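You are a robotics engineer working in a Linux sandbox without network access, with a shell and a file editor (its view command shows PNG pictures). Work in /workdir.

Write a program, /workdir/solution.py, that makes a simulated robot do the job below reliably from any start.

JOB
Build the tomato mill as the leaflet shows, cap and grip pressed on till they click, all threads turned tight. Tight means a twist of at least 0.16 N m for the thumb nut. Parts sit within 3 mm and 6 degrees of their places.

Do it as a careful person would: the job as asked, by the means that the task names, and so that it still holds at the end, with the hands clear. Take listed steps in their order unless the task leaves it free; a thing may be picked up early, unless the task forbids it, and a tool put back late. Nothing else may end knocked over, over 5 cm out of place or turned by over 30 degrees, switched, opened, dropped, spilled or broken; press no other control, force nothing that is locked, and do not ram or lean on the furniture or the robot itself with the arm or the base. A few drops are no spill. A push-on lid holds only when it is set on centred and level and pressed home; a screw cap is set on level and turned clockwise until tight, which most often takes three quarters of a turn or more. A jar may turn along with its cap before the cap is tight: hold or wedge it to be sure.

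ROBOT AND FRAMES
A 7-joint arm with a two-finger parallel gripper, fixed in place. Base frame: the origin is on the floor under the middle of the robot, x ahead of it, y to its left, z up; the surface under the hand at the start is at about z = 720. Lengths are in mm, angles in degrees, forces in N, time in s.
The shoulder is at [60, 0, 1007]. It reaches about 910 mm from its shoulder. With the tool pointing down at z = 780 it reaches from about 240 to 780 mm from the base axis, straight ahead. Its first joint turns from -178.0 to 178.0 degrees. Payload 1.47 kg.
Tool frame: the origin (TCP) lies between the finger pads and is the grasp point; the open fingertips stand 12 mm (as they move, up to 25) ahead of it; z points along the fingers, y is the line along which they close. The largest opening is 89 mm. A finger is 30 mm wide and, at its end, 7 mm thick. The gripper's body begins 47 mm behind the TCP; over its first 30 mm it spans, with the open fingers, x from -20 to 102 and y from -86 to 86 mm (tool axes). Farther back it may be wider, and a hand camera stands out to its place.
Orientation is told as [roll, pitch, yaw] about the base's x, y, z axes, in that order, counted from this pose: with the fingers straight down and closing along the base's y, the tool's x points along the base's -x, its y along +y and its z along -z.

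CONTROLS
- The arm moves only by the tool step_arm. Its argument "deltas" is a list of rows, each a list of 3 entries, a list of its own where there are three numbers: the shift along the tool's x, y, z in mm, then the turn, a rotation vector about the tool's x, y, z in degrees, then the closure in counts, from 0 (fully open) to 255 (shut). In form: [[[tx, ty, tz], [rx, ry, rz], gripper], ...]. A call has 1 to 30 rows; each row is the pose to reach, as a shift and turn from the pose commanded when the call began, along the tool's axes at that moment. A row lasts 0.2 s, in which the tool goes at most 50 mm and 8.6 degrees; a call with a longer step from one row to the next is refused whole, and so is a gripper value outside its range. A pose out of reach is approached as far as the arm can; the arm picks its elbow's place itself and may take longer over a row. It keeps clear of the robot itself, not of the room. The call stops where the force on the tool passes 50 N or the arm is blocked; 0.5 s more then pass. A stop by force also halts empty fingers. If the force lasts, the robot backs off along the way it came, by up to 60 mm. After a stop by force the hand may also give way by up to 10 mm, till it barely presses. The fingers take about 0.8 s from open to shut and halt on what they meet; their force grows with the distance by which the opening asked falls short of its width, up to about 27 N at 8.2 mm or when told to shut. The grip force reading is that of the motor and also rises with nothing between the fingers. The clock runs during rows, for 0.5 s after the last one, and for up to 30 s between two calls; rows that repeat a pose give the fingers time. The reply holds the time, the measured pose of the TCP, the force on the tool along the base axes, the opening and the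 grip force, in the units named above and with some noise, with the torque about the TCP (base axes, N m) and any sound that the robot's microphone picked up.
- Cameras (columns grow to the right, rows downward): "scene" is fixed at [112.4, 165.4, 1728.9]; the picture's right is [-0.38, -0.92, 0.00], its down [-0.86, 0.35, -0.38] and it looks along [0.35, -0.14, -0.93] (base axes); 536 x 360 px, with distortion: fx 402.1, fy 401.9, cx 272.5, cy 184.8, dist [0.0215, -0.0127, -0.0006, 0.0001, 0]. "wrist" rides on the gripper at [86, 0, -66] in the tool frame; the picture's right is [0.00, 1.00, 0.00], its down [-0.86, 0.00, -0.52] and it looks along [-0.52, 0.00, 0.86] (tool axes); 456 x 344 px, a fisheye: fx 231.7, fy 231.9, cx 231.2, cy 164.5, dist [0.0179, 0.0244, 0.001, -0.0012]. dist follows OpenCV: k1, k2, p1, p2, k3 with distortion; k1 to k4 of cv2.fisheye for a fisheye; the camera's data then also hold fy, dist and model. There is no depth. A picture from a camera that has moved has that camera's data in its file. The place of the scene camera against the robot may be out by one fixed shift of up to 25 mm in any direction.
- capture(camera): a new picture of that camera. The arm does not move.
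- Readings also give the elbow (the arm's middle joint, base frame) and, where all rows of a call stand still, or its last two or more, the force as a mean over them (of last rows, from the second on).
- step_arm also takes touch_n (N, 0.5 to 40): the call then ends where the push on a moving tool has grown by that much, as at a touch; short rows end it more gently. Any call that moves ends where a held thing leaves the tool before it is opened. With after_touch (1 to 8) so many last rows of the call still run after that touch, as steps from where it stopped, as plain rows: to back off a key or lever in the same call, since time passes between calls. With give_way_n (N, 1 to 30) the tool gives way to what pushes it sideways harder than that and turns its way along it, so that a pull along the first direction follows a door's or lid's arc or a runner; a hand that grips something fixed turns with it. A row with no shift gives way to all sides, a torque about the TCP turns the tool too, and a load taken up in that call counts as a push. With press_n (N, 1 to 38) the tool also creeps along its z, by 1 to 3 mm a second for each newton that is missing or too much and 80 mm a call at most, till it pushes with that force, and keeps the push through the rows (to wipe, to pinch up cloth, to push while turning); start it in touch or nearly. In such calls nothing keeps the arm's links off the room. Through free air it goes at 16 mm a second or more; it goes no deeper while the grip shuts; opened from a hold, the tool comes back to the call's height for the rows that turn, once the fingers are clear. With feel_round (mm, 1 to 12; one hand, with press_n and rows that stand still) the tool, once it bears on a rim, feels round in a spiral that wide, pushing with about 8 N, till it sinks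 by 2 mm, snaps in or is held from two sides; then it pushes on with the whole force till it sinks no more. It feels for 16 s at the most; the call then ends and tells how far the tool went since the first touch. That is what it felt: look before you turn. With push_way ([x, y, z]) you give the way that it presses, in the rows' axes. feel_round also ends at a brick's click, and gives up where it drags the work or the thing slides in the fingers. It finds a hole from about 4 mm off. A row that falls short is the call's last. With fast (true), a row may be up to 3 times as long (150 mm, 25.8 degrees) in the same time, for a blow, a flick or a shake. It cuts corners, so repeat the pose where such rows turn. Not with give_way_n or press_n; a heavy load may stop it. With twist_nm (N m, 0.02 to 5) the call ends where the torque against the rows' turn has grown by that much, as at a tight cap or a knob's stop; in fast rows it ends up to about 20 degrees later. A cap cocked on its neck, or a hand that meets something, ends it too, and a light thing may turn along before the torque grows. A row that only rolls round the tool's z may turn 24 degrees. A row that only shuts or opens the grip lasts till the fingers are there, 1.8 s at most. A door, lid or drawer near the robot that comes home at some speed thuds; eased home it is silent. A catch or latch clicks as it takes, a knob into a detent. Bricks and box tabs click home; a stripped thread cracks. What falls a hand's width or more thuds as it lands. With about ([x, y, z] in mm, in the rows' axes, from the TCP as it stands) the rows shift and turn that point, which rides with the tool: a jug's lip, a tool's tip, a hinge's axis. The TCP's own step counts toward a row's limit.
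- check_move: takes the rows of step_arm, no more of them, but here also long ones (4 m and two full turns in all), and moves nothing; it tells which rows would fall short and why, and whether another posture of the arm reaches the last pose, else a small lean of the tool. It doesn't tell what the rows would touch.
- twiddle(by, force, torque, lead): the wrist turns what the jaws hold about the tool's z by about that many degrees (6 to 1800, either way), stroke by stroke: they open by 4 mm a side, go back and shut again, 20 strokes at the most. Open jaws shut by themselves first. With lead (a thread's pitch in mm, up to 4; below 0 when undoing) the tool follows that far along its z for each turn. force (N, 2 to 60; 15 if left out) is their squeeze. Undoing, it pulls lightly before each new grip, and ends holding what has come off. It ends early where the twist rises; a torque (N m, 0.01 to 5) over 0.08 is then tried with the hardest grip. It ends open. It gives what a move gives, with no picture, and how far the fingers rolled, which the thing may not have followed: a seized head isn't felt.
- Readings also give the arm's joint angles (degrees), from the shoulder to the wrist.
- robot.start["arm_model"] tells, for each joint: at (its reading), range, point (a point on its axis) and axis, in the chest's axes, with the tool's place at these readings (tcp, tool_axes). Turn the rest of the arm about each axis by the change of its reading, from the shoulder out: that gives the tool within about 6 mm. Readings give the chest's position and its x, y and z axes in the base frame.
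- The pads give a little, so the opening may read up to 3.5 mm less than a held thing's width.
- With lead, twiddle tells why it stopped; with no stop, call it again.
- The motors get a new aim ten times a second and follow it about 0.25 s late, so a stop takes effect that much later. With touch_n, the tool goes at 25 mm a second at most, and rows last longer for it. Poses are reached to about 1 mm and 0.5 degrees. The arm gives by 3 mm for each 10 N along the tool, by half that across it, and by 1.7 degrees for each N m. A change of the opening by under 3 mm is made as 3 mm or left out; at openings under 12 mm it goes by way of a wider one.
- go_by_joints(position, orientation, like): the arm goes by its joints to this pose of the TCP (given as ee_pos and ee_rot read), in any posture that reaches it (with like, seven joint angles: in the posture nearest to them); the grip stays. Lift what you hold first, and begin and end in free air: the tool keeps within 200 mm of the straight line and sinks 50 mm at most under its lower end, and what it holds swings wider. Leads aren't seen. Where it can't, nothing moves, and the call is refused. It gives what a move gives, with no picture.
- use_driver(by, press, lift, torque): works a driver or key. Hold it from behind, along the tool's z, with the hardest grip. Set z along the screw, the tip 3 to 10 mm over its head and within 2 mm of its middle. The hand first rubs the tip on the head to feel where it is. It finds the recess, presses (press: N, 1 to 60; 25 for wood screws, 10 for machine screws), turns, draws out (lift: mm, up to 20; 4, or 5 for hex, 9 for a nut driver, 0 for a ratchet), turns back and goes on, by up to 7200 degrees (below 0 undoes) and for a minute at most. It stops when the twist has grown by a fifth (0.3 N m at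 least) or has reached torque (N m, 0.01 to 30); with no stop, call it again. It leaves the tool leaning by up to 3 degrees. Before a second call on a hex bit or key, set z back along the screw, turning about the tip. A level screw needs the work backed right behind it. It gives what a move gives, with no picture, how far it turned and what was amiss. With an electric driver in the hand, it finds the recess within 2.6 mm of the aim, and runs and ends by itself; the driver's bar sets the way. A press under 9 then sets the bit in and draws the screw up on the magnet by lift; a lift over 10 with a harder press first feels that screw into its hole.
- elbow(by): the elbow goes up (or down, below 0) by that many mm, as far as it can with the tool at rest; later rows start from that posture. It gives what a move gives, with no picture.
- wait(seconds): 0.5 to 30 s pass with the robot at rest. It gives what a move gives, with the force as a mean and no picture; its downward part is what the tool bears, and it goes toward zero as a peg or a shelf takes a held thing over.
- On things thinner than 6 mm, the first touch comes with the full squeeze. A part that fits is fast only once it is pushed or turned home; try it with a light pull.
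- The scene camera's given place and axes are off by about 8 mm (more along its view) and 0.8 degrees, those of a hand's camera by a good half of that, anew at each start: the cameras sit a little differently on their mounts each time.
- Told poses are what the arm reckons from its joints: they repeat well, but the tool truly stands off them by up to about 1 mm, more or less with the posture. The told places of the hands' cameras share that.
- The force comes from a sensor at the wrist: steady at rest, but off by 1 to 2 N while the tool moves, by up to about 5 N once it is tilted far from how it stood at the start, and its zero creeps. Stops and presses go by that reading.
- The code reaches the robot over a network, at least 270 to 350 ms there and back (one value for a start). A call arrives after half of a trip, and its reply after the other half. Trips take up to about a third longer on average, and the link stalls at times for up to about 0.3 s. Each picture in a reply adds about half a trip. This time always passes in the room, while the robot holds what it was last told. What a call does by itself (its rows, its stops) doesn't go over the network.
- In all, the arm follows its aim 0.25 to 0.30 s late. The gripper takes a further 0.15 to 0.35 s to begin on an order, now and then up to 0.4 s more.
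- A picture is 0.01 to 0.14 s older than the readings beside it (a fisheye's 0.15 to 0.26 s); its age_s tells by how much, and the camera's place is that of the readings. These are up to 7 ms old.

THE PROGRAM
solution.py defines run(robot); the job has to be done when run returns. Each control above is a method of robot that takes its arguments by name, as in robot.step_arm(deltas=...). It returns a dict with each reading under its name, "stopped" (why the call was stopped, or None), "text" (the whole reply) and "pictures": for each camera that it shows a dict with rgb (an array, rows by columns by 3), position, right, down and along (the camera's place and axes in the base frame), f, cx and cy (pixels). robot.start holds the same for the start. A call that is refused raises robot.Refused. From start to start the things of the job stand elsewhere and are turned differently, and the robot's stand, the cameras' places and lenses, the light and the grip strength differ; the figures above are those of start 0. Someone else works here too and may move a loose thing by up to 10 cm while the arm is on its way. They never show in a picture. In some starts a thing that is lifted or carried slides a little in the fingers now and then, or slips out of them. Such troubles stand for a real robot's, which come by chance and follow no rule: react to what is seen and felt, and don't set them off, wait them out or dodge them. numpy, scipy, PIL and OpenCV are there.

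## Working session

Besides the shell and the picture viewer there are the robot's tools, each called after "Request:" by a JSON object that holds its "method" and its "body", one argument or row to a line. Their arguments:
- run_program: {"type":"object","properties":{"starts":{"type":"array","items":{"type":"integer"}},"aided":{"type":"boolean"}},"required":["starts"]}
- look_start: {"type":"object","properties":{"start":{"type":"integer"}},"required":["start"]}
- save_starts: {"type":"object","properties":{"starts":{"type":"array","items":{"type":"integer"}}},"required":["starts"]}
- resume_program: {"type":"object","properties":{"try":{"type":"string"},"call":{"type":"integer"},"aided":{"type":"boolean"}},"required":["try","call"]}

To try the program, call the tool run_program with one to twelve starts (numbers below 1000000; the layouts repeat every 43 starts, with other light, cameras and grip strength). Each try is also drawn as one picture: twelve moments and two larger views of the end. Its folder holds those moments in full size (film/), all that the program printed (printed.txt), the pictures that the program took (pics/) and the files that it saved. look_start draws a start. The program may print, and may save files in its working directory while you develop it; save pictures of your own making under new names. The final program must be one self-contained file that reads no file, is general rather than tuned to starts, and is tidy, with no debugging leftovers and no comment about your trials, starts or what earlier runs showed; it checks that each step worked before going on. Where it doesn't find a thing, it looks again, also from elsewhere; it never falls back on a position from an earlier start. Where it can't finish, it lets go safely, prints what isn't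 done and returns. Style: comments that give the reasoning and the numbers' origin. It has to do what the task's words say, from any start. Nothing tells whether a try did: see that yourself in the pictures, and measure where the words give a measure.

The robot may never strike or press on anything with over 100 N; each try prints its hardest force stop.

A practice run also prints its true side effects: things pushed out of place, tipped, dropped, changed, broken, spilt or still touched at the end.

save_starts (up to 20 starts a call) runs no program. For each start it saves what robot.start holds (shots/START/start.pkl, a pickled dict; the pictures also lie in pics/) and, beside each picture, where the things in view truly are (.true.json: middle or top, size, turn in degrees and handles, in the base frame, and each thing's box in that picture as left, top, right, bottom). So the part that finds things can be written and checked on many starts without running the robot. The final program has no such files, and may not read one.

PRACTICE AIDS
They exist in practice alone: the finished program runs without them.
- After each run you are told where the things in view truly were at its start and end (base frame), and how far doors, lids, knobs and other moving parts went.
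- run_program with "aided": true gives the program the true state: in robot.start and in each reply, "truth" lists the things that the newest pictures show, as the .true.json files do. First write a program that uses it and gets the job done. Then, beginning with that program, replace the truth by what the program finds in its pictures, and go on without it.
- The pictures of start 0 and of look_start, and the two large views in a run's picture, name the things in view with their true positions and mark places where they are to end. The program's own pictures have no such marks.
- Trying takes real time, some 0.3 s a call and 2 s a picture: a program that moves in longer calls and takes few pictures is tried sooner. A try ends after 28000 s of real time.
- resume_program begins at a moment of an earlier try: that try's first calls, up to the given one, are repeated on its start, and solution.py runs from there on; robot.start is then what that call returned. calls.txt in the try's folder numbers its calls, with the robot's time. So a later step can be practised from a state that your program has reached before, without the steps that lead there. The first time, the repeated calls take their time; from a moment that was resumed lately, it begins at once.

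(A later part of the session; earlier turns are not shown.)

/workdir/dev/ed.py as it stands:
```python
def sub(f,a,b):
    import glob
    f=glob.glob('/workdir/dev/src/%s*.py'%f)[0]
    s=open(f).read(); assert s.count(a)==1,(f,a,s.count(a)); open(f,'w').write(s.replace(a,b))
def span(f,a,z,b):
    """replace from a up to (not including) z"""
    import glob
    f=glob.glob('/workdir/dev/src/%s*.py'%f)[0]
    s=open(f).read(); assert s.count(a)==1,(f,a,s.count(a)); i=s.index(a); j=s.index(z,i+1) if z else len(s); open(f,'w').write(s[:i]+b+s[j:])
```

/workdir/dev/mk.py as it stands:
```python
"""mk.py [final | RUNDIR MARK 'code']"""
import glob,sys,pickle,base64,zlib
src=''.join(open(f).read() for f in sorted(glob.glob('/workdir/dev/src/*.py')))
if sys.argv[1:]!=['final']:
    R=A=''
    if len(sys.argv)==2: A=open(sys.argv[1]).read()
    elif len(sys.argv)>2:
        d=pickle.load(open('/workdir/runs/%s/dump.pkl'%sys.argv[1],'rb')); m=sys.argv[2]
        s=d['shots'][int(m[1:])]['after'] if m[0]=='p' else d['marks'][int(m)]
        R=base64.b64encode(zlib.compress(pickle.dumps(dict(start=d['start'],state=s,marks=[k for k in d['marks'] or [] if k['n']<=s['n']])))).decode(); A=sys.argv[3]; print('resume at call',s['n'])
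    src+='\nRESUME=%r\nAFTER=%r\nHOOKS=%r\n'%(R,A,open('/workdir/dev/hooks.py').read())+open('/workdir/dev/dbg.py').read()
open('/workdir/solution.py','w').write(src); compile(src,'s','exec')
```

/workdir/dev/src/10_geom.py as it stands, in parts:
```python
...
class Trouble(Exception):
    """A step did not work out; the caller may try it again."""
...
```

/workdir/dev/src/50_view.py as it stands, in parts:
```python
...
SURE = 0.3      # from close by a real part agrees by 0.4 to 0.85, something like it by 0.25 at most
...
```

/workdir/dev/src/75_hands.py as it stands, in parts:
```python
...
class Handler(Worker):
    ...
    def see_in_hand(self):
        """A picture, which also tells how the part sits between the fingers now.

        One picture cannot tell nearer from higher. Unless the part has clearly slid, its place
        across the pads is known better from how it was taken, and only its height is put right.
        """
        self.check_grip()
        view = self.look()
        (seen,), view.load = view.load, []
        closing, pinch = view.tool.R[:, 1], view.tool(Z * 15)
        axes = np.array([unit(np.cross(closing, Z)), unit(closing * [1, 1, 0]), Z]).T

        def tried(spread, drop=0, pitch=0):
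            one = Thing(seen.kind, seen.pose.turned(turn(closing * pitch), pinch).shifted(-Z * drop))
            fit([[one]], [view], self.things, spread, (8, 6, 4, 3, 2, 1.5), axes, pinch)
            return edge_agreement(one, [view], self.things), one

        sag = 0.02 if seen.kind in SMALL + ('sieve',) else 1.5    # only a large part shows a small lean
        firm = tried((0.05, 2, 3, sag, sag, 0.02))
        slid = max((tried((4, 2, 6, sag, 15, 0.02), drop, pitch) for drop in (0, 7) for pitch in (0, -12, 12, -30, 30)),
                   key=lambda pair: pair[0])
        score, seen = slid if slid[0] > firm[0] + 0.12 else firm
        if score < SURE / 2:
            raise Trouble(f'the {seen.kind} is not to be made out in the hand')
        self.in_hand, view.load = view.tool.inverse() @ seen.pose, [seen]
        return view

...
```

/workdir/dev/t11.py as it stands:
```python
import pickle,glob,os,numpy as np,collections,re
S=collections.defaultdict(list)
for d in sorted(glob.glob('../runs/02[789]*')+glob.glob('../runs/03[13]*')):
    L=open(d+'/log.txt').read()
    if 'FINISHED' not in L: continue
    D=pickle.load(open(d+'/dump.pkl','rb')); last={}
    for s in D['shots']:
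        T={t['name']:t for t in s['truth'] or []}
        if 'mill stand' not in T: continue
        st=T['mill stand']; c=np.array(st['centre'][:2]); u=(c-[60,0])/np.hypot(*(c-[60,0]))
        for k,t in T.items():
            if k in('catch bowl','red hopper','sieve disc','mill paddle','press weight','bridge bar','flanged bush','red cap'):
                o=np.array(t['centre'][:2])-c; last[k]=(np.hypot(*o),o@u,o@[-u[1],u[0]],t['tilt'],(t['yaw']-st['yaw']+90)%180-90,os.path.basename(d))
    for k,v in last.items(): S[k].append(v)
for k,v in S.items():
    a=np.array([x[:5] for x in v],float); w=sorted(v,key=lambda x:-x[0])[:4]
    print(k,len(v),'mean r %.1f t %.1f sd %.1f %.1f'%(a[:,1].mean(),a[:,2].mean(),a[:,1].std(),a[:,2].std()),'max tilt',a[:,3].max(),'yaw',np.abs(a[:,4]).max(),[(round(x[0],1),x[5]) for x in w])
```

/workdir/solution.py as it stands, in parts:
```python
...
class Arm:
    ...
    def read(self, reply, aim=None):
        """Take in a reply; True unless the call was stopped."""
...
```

```bash
cd /workdir/dev; cp -r src src_v32; cat > x.py <<'E'
from ed import *
sub('75',"""        if score < SURE / 2:
            raise Trouble(f'the {seen.kind} is not to be made out in the hand')
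""","""        # A small part that has worked up between the fingers' roots lets the opening fall by 3 mm and more.
        if score < SURE or self.arm.width < self.span - 3:
            raise Trouble(f'the {seen.kind} is not to be made out in the hand')
""")
E
python x.py; grep -n "not to be made out in the hand" -B3 src/75*; python t11.py 034 2>&1 | tail -30 | cut -c1-220; python s1.py 034 | grep -v 385 | cut -c1-700
```

```text
75-        score, seen = slid if slid[0] > firm[0] + 0.12 else firm
76-        # A small part that has worked up between the fingers' roots lets the opening fall by 3 mm and more.
77-        if score < SURE or self.arm.width < self.span - 3:
78:            raise Trouble(f'the {seen.kind} is not to be made out in the hand')
catch bowl 41 mean r -0.1 t -0.2 sd 1.0 0.9 max tilt 0.0 yaw 88.0 [(np.float64(2.2), '028_start15'), (np.float64(2.2), '031_start27'), (np.float64(2.2), '033_start255'), (np.float64(2.0), '027_start9')]
red hopper 41 mean r 0.1 t -0.1 sd 0.6 0.5 max tilt 0.0 yaw 1.0 [(np.float64(1.4), '033_start246'), (np.float64(1.4), '033_start252'), (np.float64(1.0), '027_start10'), (np.float64(1.0), '027_start11')]
sieve disc 41 mean r 0.8 t -0.2 sd 1.0 0.7 max tilt 0.0 yaw 87.0 [(np.float64(2.8), '033_start252'), (np.float64(2.2), '027_start11'), (np.float64(2.2), '029_start16'), (np.float64(2.2), '031_start17')]
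mill paddle 41 mean r 0.6 t -0.1 sd 0.8 0.8 max tilt 0.0 yaw 3.0 [(np.float64(2.2), '027_start36'), (np.float64(2.2), '033_start249'), (np.float64(2.2), '033_start252'), (np.float64(2.0), '028_start39')]
press weight 41 mean r 0.6 t -0.2 sd 1.0 0.8 max tilt 0.0 yaw 89.0 [(np.float64(2.8), '033_start252'), (np.float64(2.2), '027_start36'), (np.float64(2.2), '027_start7'), (np.float64(2.2), '031_start21')]
bridge bar 41 mean r 0.3 t -0.2 sd 0.5 0.5 max tilt 0.0 yaw 1.0 [(np.float64(1.4), '028_start6'), (np.float64(1.4), '029_start16'), (np.float64(1.4), '033_start249'), (np.float64(1.4), '033_start255')]
flanged bush 41 mean r 0.4 t -0.2 sd 0.8 0.6 max tilt 0.0 yaw 90.0 [(np.float64(2.2), '033_start252'), (np.float64(2.0), '027_start7'), (np.float64(1.4), '027_start11'), (np.float64(1.4), '027_start12')]
red cap 41 mean r 0.6 t -0.1 sd 0.9 0.9 max tilt 0.0 yaw 88.0 [(np.float64(2.2), '027_start36'), (np.float64(2.2), '033_start249'), (np.float64(2.2), '033_start252'), (np.float64(2.0), '027_start10')]
034_start348 #177 set_down tilt 25; #200 the sleeve has turned in the hand; #207 set_down tilt 25; #484 swing 45.0; #511 swing -44.4; FINISHED call 516 t 1520 crank   yaw -97.0   true  yaw -95 | || The mill is built.
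034_start349 #312   REF; #365   REF; #376 set_down tilt 25; #433 set_down tilt 0; #479 swing -45.0; #506 swing 44.1; FINISHED call 511 t 1567 crank   yaw 93.9   true  yaw 94 | p || The mill is built.
034_start351 #282   REF; #326 the crank has been moved; #412 set_down tilt 15; #448 swing -45.0; #474 swing 44.0; FINISHED call 479 t 1546 crank   yaw -165.1   true  yaw -165 || The mill is built.
034_start353 #422 swing -45.0; #425   REF; #451 swing 45.4; FINISHED call 456 t 1411 crank   yaw -141.0   true  yaw -141 || The mill is built.
034_start354 #193 set_down tilt 25; #414 set_down tilt 90; #480 tap grip False left [0.9 -2.2 28.1]; #533 swing 45.0; #560 swing -50.3; FINISHED call 565 t 1605 crank   yaw -152.8   true  yaw -153 || The mill is built.
034_start356 #168 the fingers met something on their way to the sleeve; #183 heard: thud; #183 (SLIPw the measured one; #190 inspect False off [-0.4 0.4 -1.5] sc 0.00 sleeve [444.3; #254 set_down tilt 25; #382 set_down tilt 0; #492 set_down tilt 0; #528 swing 65.0; #556 swing -62.3; FINISHED call 561 t 1642 crank   yaw -46.2   true  yaw -46 | || The mill is built.
034_start360 #171 set_down tilt 90; #332 set_down tilt 0; #459 swing -45.0; #485 swing 45.5; FINISHED call 490 t 1490 crank   yaw -110.5   true  yaw -110 || The mill is built.
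034_start363 #302 (r5: SLIP; #331 the nut has turned in the hand; #338 set_down tilt 25; #449 set_down tilt 90; #496 swing 45.0; #522 swing -40.0; FINISHED call 527 t 1584 crank   yaw -90.0   true  yaw -90 | || The mill is built.
034_start366 #274 set_down tilt 0; #321 set_down tilt 0; #396 set_down tilt 105; #417 the cap has turned in the hand; #425 set_down tilt 90; #444 set_down tilt 25; #501 set_down tilt 0; #539 swing 45.0; #567 swing -44.0; FINISHED call 572 t 1728 crank   yaw -143.5   true  yaw -144 || The mill is built.
034_start381 #405 set_down tilt 90; #445 swing -45.0; #473 swing 43.9; FINISHED call 478 t 1479 crank   yaw -106.2   true  yaw -106 || The mill is built.
034_start383 #308 no clear way; #330 set_down tilt 90; #350 the nut has turned in the hand; #357 set_down tilt 0; #464   REF; #475 set_down tilt 0; #512 swing 65.0; #540 swing -62.9; FINISHED call 545 t 1617 crank   yaw -51.5   true  yaw -51 | || The mill is built.
```

```bash
cd /workdir/dev; cat src/10_geom* src/20_solids* src/30_parts*
```

```text
"""Builds the tomato mill of the leaflet.

Each part is known as a solid model. The wrist camera finds a part by its colour, and the model's edges
are then fitted to close pictures, which gives its pose to about half a millimetre. The stand, which is
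large and lies flat, serves to calibrate the camera first. For each step of the leaflet a hold is chosen
with which the part can both be taken and be put on the mill; a part that lies badly is first set
upright. It is looked at in the hand, let down over its guide by touch, turned or pressed home where
that is needed, and looked at again. Whatever has moved or slipped is looked for and taken anew.

Lengths are in mm, angles in degrees and forces in N; poses are in the base frame unless said otherwise.
"""
import contextlib
import functools
import itertools
from typing import NamedTuple

import cv2
import numpy as np
from scipy.spatial import KDTree
from scipy.spatial.transform import Rotation

X, Y, Z = np.eye(3)
DOWN = np.diag([-1.0, 1.0, -1.0])   # the tool's axes at roll = pitch = yaw = 0


class Trouble(Exception):
    """A step did not work out; the caller may try it again."""


class Impasse(Trouble):
    """Every way has been tried; that is worth one more round at most."""


# ---------------------------------------------------------------- geometry

def norm(v):
    return np.linalg.norm(v, axis=-1)


def unit(v):
    v = np.asarray(v, float)
    return v / np.maximum(norm(v), 1e-12)[..., None]


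def turn(vector):
    """Rotation matrix of a rotation vector in degrees."""
    return cv2.Rodrigues(np.radians(np.asarray(vector, float)))[0]


def turn_of(matrix):
    return Rotation.from_matrix(matrix).as_rotvec(degrees=True)


def angle_between(a, b):
    return np.degrees(np.arctan2(norm(np.cross(a, b)), np.dot(a, b)))


def swing(a, b):
    """The smallest rotation that takes direction a to direction b."""
    axis = np.cross(a, b)
    if norm(axis) < 1e-9:
        axis = np.cross(a, X if abs(a[0]) < 0.9 else Y)
    return turn(unit(axis) * angle_between(a, b))


def heading(v):
    return np.degrees(np.arctan2(v[1], v[0]))


def wrap(angle, period=360.0):
    return (angle + period / 2) % period - period / 2


class Pose:
    """A rigid placement; a @ b chains two, a(points) places points."""

    def __init__(self, p=(0, 0, 0), R=None):
        self.p = np.array(p, float)
        self.R = np.eye(3) if R is None else np.array(R, float)

    def __matmul__(self, other):
        return Pose(self(other.p), self.R @ other.R)

    def __call__(self, points):
        return np.asarray(points, float) @ self.R.T + self.p

    def local(self, points):
        return (np.asarray(points, float) - self.p) @ self.R

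    def inverse(self):
        return Pose(-self.p @ self.R, self.R.T)

    def shifted(self, shift):
        return Pose(self.p + shift, self.R)

    def turned(self, R, about=None):
        about = self.p if about is None else about
        return Pose(about + R @ (self.p - about), R @ self.R)

    @property
    def axis(self):
        return self.R[:, 2]

    @property
    def tilt(self):
        return angle_between(self.axis, Z)

    @property
    def yaw(self):
        return heading((swing(self.axis, Z) @ self.R)[:, 0])


def upright(p, yaw=0.0):
    return Pose(p, turn(Z * yaw))


def twist(a, b):
    """The angle by which two poses are turned against each other."""
    return norm(turn_of(a.R.T @ b.R))


def between(a, b, share):
    return Pose(a.p + (b.p - a.p) * share, a.R @ turn(turn_of(a.R.T @ b.R) * share))


# ---------------------------------------------------------------- solids
# Each solid tells the signed distance of points from it, and its edges as seen
# from an eye: curves, each as (points, tangents), sampled about `step` mm apart.

def line(a, b, step):
    a, b = np.asarray(a, float), np.asarray(b, float)
    n = max(1, round(norm(b - a) / step))
    return a + np.outer((np.arange(n) + 0.5) / n, b - a), np.tile(unit(b - a), (n, 1))


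class Box:
    def __init__(self, x, y, z):
        low, high = np.array([x, y, z], float).T
        self.middle, self.half = (low + high) / 2, np.abs(high - low) / 2

    def distance(self, points):
        q = np.abs(points - self.middle) - self.half
        return norm(np.maximum(q, 0)) + np.minimum(q.max(-1), 0)

    def edges(self, eye, step):
        for k, signs in itertools.product(range(3), itertools.product((-1, 1), repeat=2)):
            ends = [self.middle + self.half * np.insert(signs, k, s) for s in (-1, 1)]
            yield line(*ends, step)


class Lathe:
    """The outline [(radius, z), ...], a closed polygon, spun round a line along z."""

    def __init__(self, outline, x=0.0):
        self.outline = np.array(outline, float)
        self.origin = X * x
        self.middle = self.origin + Z * (self.outline[:, 1].min() + self.outline[:, 1].max()) / 2
        self.half = np.array([self.outline[:, 0].max()] * 2 + [np.ptp(self.outline[:, 1]) / 2])
        self.sides = [(a, b) for a, b in zip(self.outline, np.roll(self.outline, -1, 0)) if a[0] or b[0]]

    def distance(self, points):
        r, z = np.hypot(points[..., 0] - self.origin[0], points[..., 1]), points[..., 2]
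        square, inside = np.full(r.shape, np.inf), np.zeros(r.shape, bool)
        for (r0, z0), (r1, z1) in self.sides:
            dr, dz, u, v = r1 - r0, z1 - z0, r - r0, z - z0
            t = np.clip((u * dr + v * dz) / (dr * dr + dz * dz), 0, 1)
            square = np.minimum(square, (u - t * dr) ** 2 + (v - t * dz) ** 2)
            if dz:
                inside ^= ((z0 > z) != (z1 > z)) & (u < v * dr / dz)
        return np.where(inside, -1, 1) * np.sqrt(square)

    def edges(self, eye, step):
        eye = eye - self.origin
        for r, z in self.outline[self.outline[:, 0] > 0]:
            a = np.linspace(0, 2 * np.pi, max(12, 4 * round(1.6 * r / step)), endpoint=False)
            yield (self.origin + np.c_[r * np.cos(a), r * np.sin(a), z + 0 * a],
                   np.c_[-np.sin(a), np.cos(a), 0 * a])
        for (r0, z0), (r1, z1) in self.sides:
            # A cone's outline lies where its surface is tangent to the line of sight.
            if abs(z1 - z0) > 2.5:
                cosine = (r0 + (r1 - r0) * (eye[2] - z0) / (z1 - z0)) / max(norm(eye[:2]), 1e-6)
                for side in (-1, 1) if abs(cosine) < 1 else ():
                    a = np.arctan2(eye[1], eye[0]) + side * np.arccos(cosine)
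                    out = np.array([np.cos(a), np.sin(a), 0])
                    yield line(self.origin + out * r0 + Z * z0, self.origin + out * r1 + Z * z1, step)


def rod(radius, bottom, top, x=0.0):
    return Lathe([(0, bottom), (radius, bottom), (radius, top), (0, top)], x)


class Blade:
    """The paddle's blade: a 2 mm sheet that winds from one azimuth and height to another."""

    def __init__(self, radius, start, end, low, high):
        self.radius, self.start, self.span = radius, np.radians(start), np.radians(end - start)
        self.low, self.rise = low, high - low
        self.middle, self.half = Z * (low + high) / 2, np.array([radius, radius, abs(self.rise) / 2 + 2])

    def at(self, share, r):
        a = self.start + share * self.span
        return np.stack([r * np.cos(a), r * np.sin(a), self.low + share * self.rise], -1)

    def distance(self, points):
        r = np.hypot(points[..., 0], points[..., 1])
        a = np.arctan2(points[..., 1], points[..., 0])
        share = np.clip(0.5 + wrap(a - self.start - self.span / 2, 2 * np.pi) / self.span, 0, 1)
        return norm(points + Z - self.at(share, np.minimum(r, self.radius))) - 1

    def edges(self, eye, step):
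        share = np.linspace(0, 1, round(abs(self.span) * self.radius / step))
        rim = self.at(share, self.radius)
        yield rim, unit(np.gradient(rim, axis=0))
        for end in np.array([0.0, 1.0]):
            yield line(self.at(end, 12), self.at(end, self.radius), step)


class Shape:
    """The union of some solids, less some holes."""

    def __init__(self, solids, holes=()):
        self.solids, self.holes = list(solids), list(holes)
        low = np.min([s.middle - s.half for s in solids], axis=0)
        high = np.max([s.middle + s.half for s in solids], axis=0)
        self.box = Box(*zip(low, high))
        self.middle, self.radius = self.box.middle, norm(self.box.half)

    def distance(self, points):
        d = np.min([s.distance(points) for s in self.solids], axis=0)
        for hole in self.holes:
            d = np.maximum(d, -hole.distance(points))
        return d

    def edges(self, eye, step):
        curves = [c for s in self.solids + self.holes for c in s.edges(eye, step)]
        points, tangents = (np.vstack(c) for c in zip(*curves))
        on_surface = np.abs(self.distance(points)) < 0.45
        return points[on_surface], tangents[on_surface]

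    @functools.cache
    def skin(self, step):
        """Points spread over the surface, about `step` mm apart."""
        axes = [np.arange(m - h - step / 2, m + h + step, step) for m, h in zip(self.middle, self.box.half)]
        grid = np.stack(np.meshgrid(*axes), -1).reshape(-1, 3)
        grid = grid[np.abs(self.distance(grid)) < 0.6 * step]
        slope = np.stack([self.distance(grid + e) - self.distance(grid - e) for e in 0.1 * np.eye(3)], -1)
        grid -= unit(slope) * self.distance(grid)[:, None]
        return np.vstack([grid, self.edges(self.middle, step)[0]])

    def coat(self):
        """Surface points well away from the edges, where a picture shows the thing's own colour."""
        step = max(2.0, self.radius / 12)
        points = self.skin(step)
        away = KDTree(self.edges(self.middle, step / 2)[0]).query(points)[0]
        return points[away > min(step, np.percentile(away, 75))]

    def blocks(self, starts, ends, margin=0.0):
        """Which of these straight lines pass through the shape (grown by margin)?"""
        starts, ends = np.broadcast_arrays(starts, ends)
        length, way = norm(ends - starts), unit(ends - starts)
        with np.errstate(divide='ignore', invalid='ignore'):
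            cuts = [(self.middle + s * (self.box.half + max(margin, 0) + 0.5) - starts) / way for s in (-1, 1)]
        t = np.maximum(np.nanmax(np.minimum(*cuts), axis=1), 0)
        last = np.minimum(np.nanmin(np.maximum(*cuts), axis=1), length)
        hit, live = np.zeros(len(t), bool), np.flatnonzero(t < last)
        while len(live):
            d = self.distance(starts[live] + way[live] * t[live, None]) - margin
            hit[live] = d < 0
            t[live] += np.maximum(d, 0.8)
            live = live[(d >= 0) & (t[live] < last[live])]
        return hit


# ---------------------------------------------------------------- the kit
# Sizes (mm) are those of the parts, measured in close pictures. Each part's
# origin is under its middle as it stands in the mill, z up.

TABLE = 720.0     # the surface under the hand
BOARD = 730.0     # the top of the two boards on which the parts are laid out
POST = 92.0       # the posts stand this far to either side of the mill's axis


def post(x):
    return Lathe([(0, 10), (9, 10), (9, 117), (4, 117), (4, 174.5), (3, 176.5), (0, 176.5)], x)


def tube(bore, radius, height):
    return Shape([Lathe([(bore, 0), (radius, 0), (radius, height), (bore, height)])])


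SHAPES = {
    'stand': Shape([Box((-110, 110), (-70, 70), (0, 10)), post(-POST), post(POST),
                    Lathe([(42.5, 10), (46.5, 10), (46.5, 14.5), (42.5, 14.5)])]),
    'bowl': Shape([Lathe([(0, 0), (39, 0), (52, 25), (57, 50.5), (54, 50.5), (35.5, 4), (0, 4)])]),
    'hopper': Shape([Lathe([(43, 0), (53, 0), (53, 3), (69.7, 55.5), (66, 55.5), (49.5, 3), (43, 3)]),
                     Box((68, 106), (-13, 13), (50, 65.6)), Box((-106, -68), (-13, 13), (50, 65.6))],
                    [rod(4.6, 49.8, 65.8, x) for x in (-POST, POST)]),
    'sieve': Shape([Lathe([(0, 0), (48.5, 0), (48.5, 3), (6, 3), (6, 22.5), (0, 22.5)])]),
    'paddle': Shape([Lathe([(6.5, 0), (11, 0), (11, 34), (5, 34), (5, 101), (0, 101), (0, 21), (6.5, 21)]),
                     Box((-3.2, 3.2), (-3.2, 3.2), (101, 115)), rod(2.6, 115, 124.6), Blade(44, 0, 330, 30.5, 3.5)]),
    'weight': tube(5.4, 20, 16),
    'sleeve': tube(4.5, 10, 20),
    'bar': Shape([Box((-106, 106), (-15, 15), (0, 10))],
                 [rod(4.6, -0.2, 10.2, -POST), rod(4.6, -0.2, 10.2, POST), rod(8.5, -0.2, 10.2)]),
    'bush': Shape([Lathe([(5.3, 0), (8, 0), (8, 10), (13, 10), (13, 20), (5.3, 20)])]),
    'nut': Shape([Lathe([(4.2, 0), (8.3, 0), (8.3, 4), (14, 4), (14, 15), (4.2, 15)])]),
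    'crank': Shape([Box((-10, 10), (-10, 10), (0, 12.4)), Box((10, 68), (-7.8, 7.8), (0.3, 8.2)),
                    rod(4, 8.2, 33.4, 60)], [Box((-3.55, 3.55), (-3.55, 3.55), (-0.2, 12.6))]),
    'cap': Shape([Lathe([(3, 0), (9.4, 0), (9.4, 12.8), (6.5, 16), (0, 16), (0, 10), (3, 10)])]),
    'grip': Shape([Lathe([(4.1, 0), (11, 0), (11, 35), (8, 38), (0, 38), (0, 27), (4.1, 27)])]),
    'peg': Shape([rod(6, 0, 17)]),
    'board': Shape([Box((-135, 135), (-160, 160), (0, 10))]),
    'leaflet': Shape([Box((-210, 210), (0, 297), (-3, 0))]),
}

# How many there are of each part; in this order they are looked for, the easiest first.
COUNT = {'hopper': 1, 'bowl': 1, 'paddle': 1, 'sieve': 1, 'bar': 1, 'weight': 1,
         'sleeve': 2, 'nut': 2, 'cap': 1, 'bush': 1, 'crank': 1, 'grip': 1}
SMALL = ('weight', 'sleeve', 'bush', 'nut', 'cap', 'grip')    # round, and can lie any way up
REVERSIBLE = ('weight', 'sleeve', 'bar')                      # the same either way up
# After this turn about the vertical a thing at rest looks the same again; the others are round.
PERIOD = {'stand': 180, 'hopper': 180, 'bar': 180, 'board': 180, 'grip': 180, 'paddle': 360, 'crank': 360}
# How things are laid out, as rotation vectors, where they are not just upright; the leaflet leans at 63 degrees.
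RESTS = {'grip': [Y * 90, Y * 0], 'crank': [X * 0, X * 90], 'leaflet': [X * 63]}
# How a large part may lie once it has fallen; the angles follow from its outline.
# Bowl and sieve tend to right themselves.
TUMBLED = {'hopper': [X * 180, X * 72], 'paddle': [(-28, 23, 0), (77, 77, 0)], 'bar': [X * 90]}
# Height over the table of what shows of a thing from above; 20 for the small parts.
SEEN_AT = {'stand': 10, 'board': 10, 'sieve': 12, 'hopper': 50, 'bowl': 50, 'paddle': 28}


class Thing:
    """One of the above, where it is thought to be."""

    def __init__(self, kind, pose):
        self.kind, self.shape, self.pose = kind, SHAPES[kind], pose
        self.misses = 0     # how often the hand came for it and found nothing

    @property
    def middle(self):
        return self.pose(self.shape.middle)

    def turn_over(self):
        self.pose = self.pose @ Pose().turned(turn(X * 180), self.shape.middle)

    def distance(self, points, within=60.0):
        """Least distance of these points from the thing, or `within` if that is less."""
        local = self.pose.local(points)
        local = local[(np.abs(local - self.shape.middle) < self.shape.box.half + within).all(1)]
        return self.shape.distance(local).min(initial=within)
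```

```bash
cd /workdir/dev; python mk.py final; python lint.py | tail; cd /workdir; wc solution.py; python - <<'E'
import ast,re
s=open('/workdir/solution.py').read(); ast.parse(s)
print([ (i+1,l) for i,l in enumerate(s.split('\n')) if re.search(r'open\(|pickle|truth|print\(|import ',l)])
print(max(map(len,s.split('\n'))))
import importlib.util as u
sp=u.spec_from_file_location('s','/workdir/solution.py'); m=u.module_from_spec(sp); sp.loader.exec_module(m); print(m.run)
E
cp solution.py dev/final_v33.py; rm -rf __pycache__
```

```text
unused local gap in ways_to_put
unused local gap in put_aside
unused local place in goals
unused local lean in fit_holds
unused local swing in regrip
unused local hub in regrip
unused global run
never read: []
self.x undefined: []
long []
  1977  13168 101137 solution.py
[(12, 'import contextlib'), (13, 'import functools'), (14, 'import itertools'), (15, 'from typing import NamedTuple'), (17, 'import cv2'), (18, 'import numpy as np'), (19, 'from scipy.spatial import KDTree'), (20, 'from scipy.spatial.transform import Rotation'), (779, 'def footprint(thing, cell):'), (819, '        mask = footprint(Thing(kind, Pose(R=turn(rest))), cell)'), (1972, "        print('The mill is built.')"), (1975, '        print(f\'Not finished: {trouble}. Still to be fitted: {", ".join(left) or "nothing"}.\')')]
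120
<function run at 0x7f3743193ce0>
```

```bash
cd /workdir/dev; sed -n '1,/^class Arm/p' src/40_hand*; cat src/60_grasp*
```

```text
# ---------------------------------------------------------------- hand and arm
# The hand's sizes are those of the robot's description, filled in from pictures of the hand.

WIDEST = 88.8   # opening at 0 counts; it falls about evenly to nothing at 255
WRIST = 247.0   # the wrist lies this far behind the TCP


def tip_reach(width):
    """How far the fingertips stand ahead of the TCP: they swing on links of 55 mm."""
    return np.sqrt(55.0 ** 2 - (width / 2 - 8.9) ** 2) - 30.3


def pads(width):
    tip = tip_reach(width)
    return [Box((-15, 15), (s * width / 2, s * (width / 2 + 7)), (tip - 38, tip)) for s in (-1, 1)]


@functools.cache
def hand_shape(width):
    """Pads, fingers, knuckles, outer links and housing, in the tool frame."""
    tip, half, boxes = tip_reach(width), width / 2, pads(width)
    link = tip - 62 - 0.22 * width
    for s in (-1, 1):
        boxes += [Box((-9, 9), (s * (half + 7), s * (half + 13)), (tip - 45, tip - 10)),
                  Box((-16, 16), (s * (half + 2), s * (half + 22)), (tip - 58, tip - 39)),
                  Box((-16, 16), (s * min(half + 2, 18), s * (half + 22)), (-50, min(tip - 52, -46))),
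                  Box((-8, 8), (s * (half + 20), s * (half + 34)), (link - 15, (tip - 48 + link) / 2)),
                  Box((-8, 8), (s * (half + 30), s * (54 + 0.4 * width)), (link - 22, link + 3))]
    return Shape(boxes + [Box((-23, 36), (-54, 54), (-75, -47)), Box((-30, 40), (-54, 54), (-115, -75)),
                          Box((-40, 40), (-54, 54), (-290, -115))])


@functools.cache
def hand_points(width):
    """Points over the hand and its camera, dense enough that an 8 mm rod cannot hide between them."""
    camera = [Box((70, 110), (-13, 13), (-98, -60)), Box((30, 80), (-6, 6), (-130, -90))]
    points = []
    for box in hand_shape(width).solids + camera:
        step = 5.0 if box.half.max() < 25 else 7.5 if box.half.max() < 60 else 12.0
        grid = np.stack(np.meshgrid(*[np.linspace(-1, 1, int(np.ceil(2 * h / step)) + 1) for h in box.half]), -1)
        grid = grid.reshape(-1, 3)
        points.append(box.middle + box.half * grid[np.abs(grid).max(1) > 0.999])
    return np.vstack(points)


class Kinematics:
    """Forward and inverse kinematics from the arm model that the robot gives."""

    def __init__(self, start):
        model = start['arm_model']
        chest = Pose(start['chest position'], np.array(start['chest axes']).T)
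        self.at, self.range = np.array(model['at']), np.array(model['range'])
        self.points, self.axes = chest(model['point']), unit(np.array(model['axis']) @ chest.R.T)
        self.tool = chest @ Pose(model['tcp'], Rotation.from_matrix(np.array(model['tool_axes']).T).as_matrix())
        self.shoulder = self.points[1]

    def forward(self, q):
        """The tool's pose, and a point on each joint's axis with that axis."""
        R, p, points, axes = np.eye(3), np.zeros(3), [], []
        for point, axis, angle in zip(self.points, self.axes, q - self.at):
            points.append(R @ point + p)
            axes.append(R @ axis)
            R = R @ turn(axis * angle)
            p = points[-1] - R @ point
        return Pose(p, R) @ self.tool, np.array(points), np.array(axes)

    def solve(self, pose, seed):
        """Joint angles near the seed that put the tool at this pose; or None."""
        if norm(pose(-WRIST * Z) - self.shoulder) > 725:    # 649 + 76 mm of arm
            return None
        q = np.array(seed, float)
        ease = np.array([1, 1, 0.3, 1, 0.7, 1, 1])      # the third joint is to move least
        for _ in range(40):
            tool, points, axes = self.forward(q)
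            error = np.r_[pose.p - tool.p, 200 * cv2.Rodrigues(pose.R @ tool.R.T)[0].ravel()]
            if norm(error) < 0.1:
                return q
            J = np.hstack([np.cross(axes, tool.p - points), 200 * axes]).T * ease
            move = np.degrees(ease * (J.T @ np.linalg.solve(J @ J.T + 25 * np.eye(6), error)))
            q += move * min(1, 25 / np.abs(move).max())
        return None

    def follow(self, pose, seed):
        """The same, if rows get there too: no joint is to come near its stop, nor the elbow near straight or shut."""
        low, high = self.range.T + [[5, 5, 5, 25, 5, 5, 5], [-5, -5, -5, -10, -5, -5, -5]]
        if (q := self.solve(pose, seed)) is None:
            return None
        return q if (q > np.minimum(low, seed - 1)).all() and (q < np.maximum(high, seed + 1)).all() else None

    def inverse(self, pose, seed=None):
        """Joint angles of the usual posture: elbow up and in the arm's plane, well inside the limits; or None."""
        if seed is None:
            azimuth = heading(pose(-200 * Z) - self.shoulder)
            out = np.degrees(np.arctan2(pose.axis @ turn(Z * azimuth)[:, 0], -pose.axis[2]))
            seed = [azimuth, 15, 0, 110, 0, 55 - out, 180 - (Pose(R=pose.R @ DOWN).yaw - azimuth) % 360]
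        if (q := self.solve(pose, seed)) is None:
            return None
        q[6] = wrap(q[6])
        inside = (q > self.range[:, 0] + 8).all() and (q < self.range[:, 1] - 8).all()
        return q if inside and 22 < q[3] < 166 and abs(q[2]) < 45 and abs(q[4]) < 115 else None

    def way(self, first, last):
        """Even steps of the joints, each of which moves the tool by some 30 mm or 8 degrees at most."""
        return np.linspace(first, last, int(np.abs(last - first) @ [1, 1, 1, 1, 0.5, 0.5, 0.25] / 2) + 2)[1:]

    def clear(self, q, things, gap=70.0):
        """Are forearm and wrist clear of everything? They are up to 60 mm thick round their line, which bows aside."""
        _, points, axes = self.forward(q)
        forearm = points[4] - np.outer(np.arange(0, 301, 50), axes[4])
        points = np.vstack([forearm, forearm[:5] + 50 * axes[5], points[6:]])
        return points[:, 2].min() - TABLE >= gap and all(t.distance(points, gap) >= gap for t in things)


class Arm:
# ---------------------------------------------------------------- grasps

class Hold(NamedTuple):
    tool: Pose      # the TCP in the part's frame
    width: float    # of the part between the pads
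    lean: float     # of the fingers against the part's axis
    cost: float
    makeshift: bool     # good enough to move the part, but not to fit it


def across(width, bottom, top, x=0.0, spin=0):
    """A site where the pads meet a part: (frame, width, half height of the contact).

    The frame's y is the line of closing and its z runs down the contact.
    """
    return Pose((x, 0, (bottom + top) / 2), turn(Z * spin) @ DOWN), width, (top - bottom) / 2


def wall(radius, z, slope, spins, width=5, half=10, flip=0):
    """Sites on a sloping wall, with the camera to either side; flipped, they are taken from below."""
    frames = [Pose((0, radius, z), turn(-X * slope) @ turn(Y * flip) @ DOWN @ turn(Z * roll)) for roll in (0, 180)]
    return [(upright((0, 0, 0), spin) @ frame, width, half) for spin in spins for frame in frames]


SITES = {'bowl': wall(53.8, 41, 11, [0]), 'hopper': wall(64.6, 46, 17.3, [0, -20, 20, -40, 40]),
         'sieve': [across(12, 5, 22.5)], 'paddle': [across(10, 72, 101, 0, a) for a in range(0, 360, 15)],
         'weight': [across(40, 0, 16)], 'sleeve': [across(20, 0, 20)], 'bush': [across(26, 10, 20)],
         'bar': [across(30, 0, 10, x) for x in (0, -30, 30)], 'nut': [across(28, 4, 15)],
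         'crank': [across(20, 0, 12.4, 0, a) for a in (0, 180)] + [across(78, 0, 8.2, 29, a) for a in (90, 270)],
         'cap': [across(19, 0, 12.8)], 'grip': [across(22, 10, 35)]}
# For parts that lie badly: the hopper's narrow end and its rim by the ears, the bar's faces, the crank's pin.
MAKESHIFT = {'hopper': wall(50, 7, 17.3, [90], 10, 7, 180) + wall(64.6, 46, 17.3, [-60, 60]),
             'bar': [(Pose((x, 0, 5), turn(X * a) @ DOWN), 10, 15) for x in (-40, 40) for a in (-90, 90)],
             'crank': [across(8, 12, 33, 60, a) for a in range(0, 360, 45)]}


@functools.cache
def holds(kind):
    """Ways to hold a part, the best first: fingers along its axis, much of it between the pads, and centred."""
    found = []
    leans = range(-180, 180, 15) if kind in SMALL + ('crank',) else range(-60, 61, 15)
    for (k, (frame, width, half)), lean, side, depth in itertools.product(
            enumerate(SITES[kind] + MAKESHIFT.get(kind, [])), leans, (0, -6, 6, -11, 11), (-2, 0.5, 3, 5.5, 8, 11, 15)):
        R = turn(Y * lean)      # the contact's middle lies `depth` behind the fingertips and `side` off their middle
        contact = np.outer(np.linspace(-half, half, 21), Z) @ R + (side, 0, -depth)
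        covered = 2 * half * np.mean((np.abs(contact[:, 0]) <= 14) & (contact[:, 2] <= -0.5))
        if covered >= 4.5:
            tool = frame @ Pose(R @ (-side, 0, depth - tip_reach(width)), R)
            cost = abs(lean) / 15 + 12 / covered + abs(side) / 15 + abs(frame.p[0]) / 20 + abs(depth - half) / 20
            cost += (kind == 'hopper') * abs(frame.p[0]) / 40       # halfway between its ears it hangs level
            found.append(Hold(tool, width, lean, cost, k >= len(SITES[kind])))
    return sorted(found, key=lambda hold: hold.cost)


def alike(kind, pose):
    """All the poses in which the part looks and fits the same."""
    spins = np.arange(0, 360, PERIOD.get(kind, 15))
    if kind in SMALL:       # one of these keeps the line of closing level, however the part leans
        spins = np.arange(0, 360, 15) + heading(pose.R[2])
    poses = [pose @ upright((0, 0, 0), a) for a in spins]
    return poses + [p @ Pose().turned(turn(X * 180), SHAPES[kind].middle) for p in poses if kind in REVERSIBLE]


def roughly(thing):
    """Poses up to 16 degrees nearer upright than the part's own: closing pads pull it straight by that much.

    Not so a round part that lies on its side: they would meet it above its middle and ride up.
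    """
    if thing.kind in SMALL and abs(thing.pose.tilt - 90) < 10:
        return []
    tips = [turn(unit(np.cross(thing.pose.axis, Z)) * a) for a in (8, 16) if a < thing.pose.tilt + 3]
    return [pose for R in tips for pose in alike(thing.kind, thing.pose.turned(R, thing.middle))]


TOUCHING = -1.5     # with this much to spare the fingertips just touch


def room(tool, width, things, tips_only=False):
    """The hand's spare distance from the table and from these things, up to 10 mm; below 0 is too close.

    It needs 1.5 mm at the fingertips and more farther back, where errors of angle count too.
    """
    local = hand_points(round(width))
    if tips_only:
        local = local[local[:, 2] > tip_reach(width) - 1]
    points, needed = tool(local), 1.5 + 0.04 * np.maximum(norm(local[:, ::2]) - 30, 0)
    spare = min((points[:, 2] - TABLE - needed).min(), 10.0)
    for thing in things:
        if spare >= TOUCHING and norm(thing.middle - tool.p) < thing.shape.radius + (70 if tips_only else 310):
            inner = thing.pose.local(points)
            near = (np.abs(inner - thing.shape.middle) < thing.shape.box.half + 22).all(1)
            spare = (thing.shape.distance(inner[near]) - needed[near]).min(initial=spare)
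    return spare


def backed(tool, distance):
    return tool.shifted(-tool.axis * distance)


class Plan(NamedTuple):
    hold: Hold
    pick: Pose      # the tool as it takes the part
    opening: float
    goal: Pose      # the part where it is set down


STAND_OFF = 50.0    # from this far back the hand has its last look before it takes a part
LIFT = 45.0         # a part goes straight up this far, past its neighbours


class Planner:
    """Finds poses of the hand that the arm can reach and in which it touches nothing it should not."""

    def __init__(self, kinematics):
        self.kinematics = kinematics
        self.failed = []    # poses of the tool that were of no use

    @contextlib.contextmanager
    def trying(self, tool):
        """If trouble comes of this pose, it is not chosen again."""
        self.failed.append(tool)
        yield
        self.failed.pop()

    def ease(self, tools, things):
        """How comfortably the arm reaches all these poses, from 0 down; None if it does not."""
        q, ease = None, 0.0
        for tool in tools:
            q = self.kinematics.inverse(tool, q)
            if q is None or abs(q[6]) > 160 or not self.kinematics.clear(q, things, 78):
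                return None
            # Least comfortable: the elbow nearly straight, the wrist straight or much twisted, the hand rolled far.
            ease = min(ease, -max(50 - q[3], 0) / 10 - max(25 - abs(q[5]), 0) / 8 - abs(q[4]) / 60 - abs(q[6]) / 120)
        return ease

    def promising(self, tool, width, things, least):
        """A quick test: the fingers point within 65 degrees of down, their tips are free, and it has not failed."""
        return (tool.axis[2] < -0.42 and not any(norm(tool.p - f.p) < 12 and twist(tool, f) < 25 for f in self.failed)
                and room(tool, width, things, True) >= least)

    def rate(self, tool, width, opening, rise, things, least):
        """How good a place this is to take or leave a part that goes `rise` mm straight up.

        None if it is out of reach, or if the hand has less than `least` to spare there.
        """
        if not self.promising(tool, width, things, least) or (spare := room(tool, opening, things)) < least:
            return None
        ease = self.ease([tool, tool.shifted(Z * rise), backed(tool, STAND_OFF)], things)
        if ease is None:
            return None
        way = [(backed(tool, d), opening) for d in (10, 22, 35, STAND_OFF)]
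        way += [(tool.shifted(Z * h), width) for h in np.linspace(0, rise, 4)]
        for pose, gap in way:
            if (spare := min(spare, room(pose, gap, things))) < least:
                return None
        return ease + min(spare, 6) / 3

    def best(self, tool, width, opening, poses, rise, things, least):
        """The best of these poses for a part that is held by `tool`, or None."""
        rated = [(self.rate(pose @ tool, width, opening, rise, things, least), pose) for pose in poses]
        return max((pair for pair in rated if pair[0] is not None), key=lambda pair: pair[0], default=(0, None))[1]

    def plan(self, choice, kind, starts, goals, rise, others):
        """The best of these holds with which the part can be taken at a start and set down at a goal; or None."""
        @functools.cache
        def hopeful(k):
            tool, width = choice[k].tool, choice[k].width
            return (any(self.promising(start @ tool, width, others, 0) for start in starts)
                    and any(room(goal @ tool, width, others) >= 0 for goal in goals[::len(goals) // 9 + 1]))

        alone = Thing(kind, Pose(Z * 2 * TABLE))
        ranked = sorted((hold.cost + extra, k, least) for k, hold in enumerate(choice)
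                        for least, extra in ((1.2, 0), (0, 0.6)))   # a hold that leaves next to no room is a worse one
        for hold, least in ((choice[k], least) for _, k, least in ranked if hopeful(k)):
            for opening in np.minimum(max(hold.width, 10) + np.array([15, 8]), WIDEST):
                if all(room(backed(alone.pose @ hold.tool, d), opening, [alone]) > -0.5 for d in (0, 15, 30)):
                    start = self.best(hold.tool, hold.width, opening, starts, LIFT, others, least)
                    if start:
                        goal = self.best(hold.tool, hold.width, hold.width + 8, goals, rise, others, least)
                        if goal:
                            return Plan(hold, start @ hold.tool, opening, goal)
                        break
        return None

    def viewpoints(self, camera, thing, distance, others, count):
        """Poses from which the camera sees the thing from close by, from sides well apart."""
        outward, options = turn(Z * heading(thing.middle - self.kinematics.shoulder)), []
        screens = [t for t in others if t.kind != 'board']
        for farther, lean in itertools.product((0, 40, 80, 130), (0, 15, 30, -15, 42)):
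            found = []
            for roll in range(30, 331, 30):
                tool = backed(Pose(thing.middle, outward @ turn(-Y * lean) @ turn(Z * roll) @ DOWN), distance + farther)
                if room(tool, WIDEST, others + [thing]) >= 10 and self.ease([tool], others) is not None:
                    eye, points = (tool @ camera.mount).p, thing.pose(thing.shape.coat)
                    hidden = [t.shape.blocks(t.pose.local(points), t.pose.local(eye), -0.5) for t in screens]
                    found.append((roll, tool, np.any(hidden, axis=0).mean()))
            for chosen in itertools.combinations(found, count):
                rolls, tools, hidden = zip(*chosen)
                if (np.diff(rolls) >= 60).all():    # best: little hidden, close, upright and 120 degrees apart
                    spread = norm(180 + 60 * np.arange(1 - count, count, 2) - rolls)
                    options.append((max(hidden) + farther / 400 + abs(lean) / 300 + spread / 600, tools))
            if options and min(cost for cost, _ in options) < 0.3 + farther / 150:
                break
        if not options:
            raise Trouble(f'no place from which to see the {thing.kind}')
        return list(min(options, key=lambda option: option[0])[1])
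```

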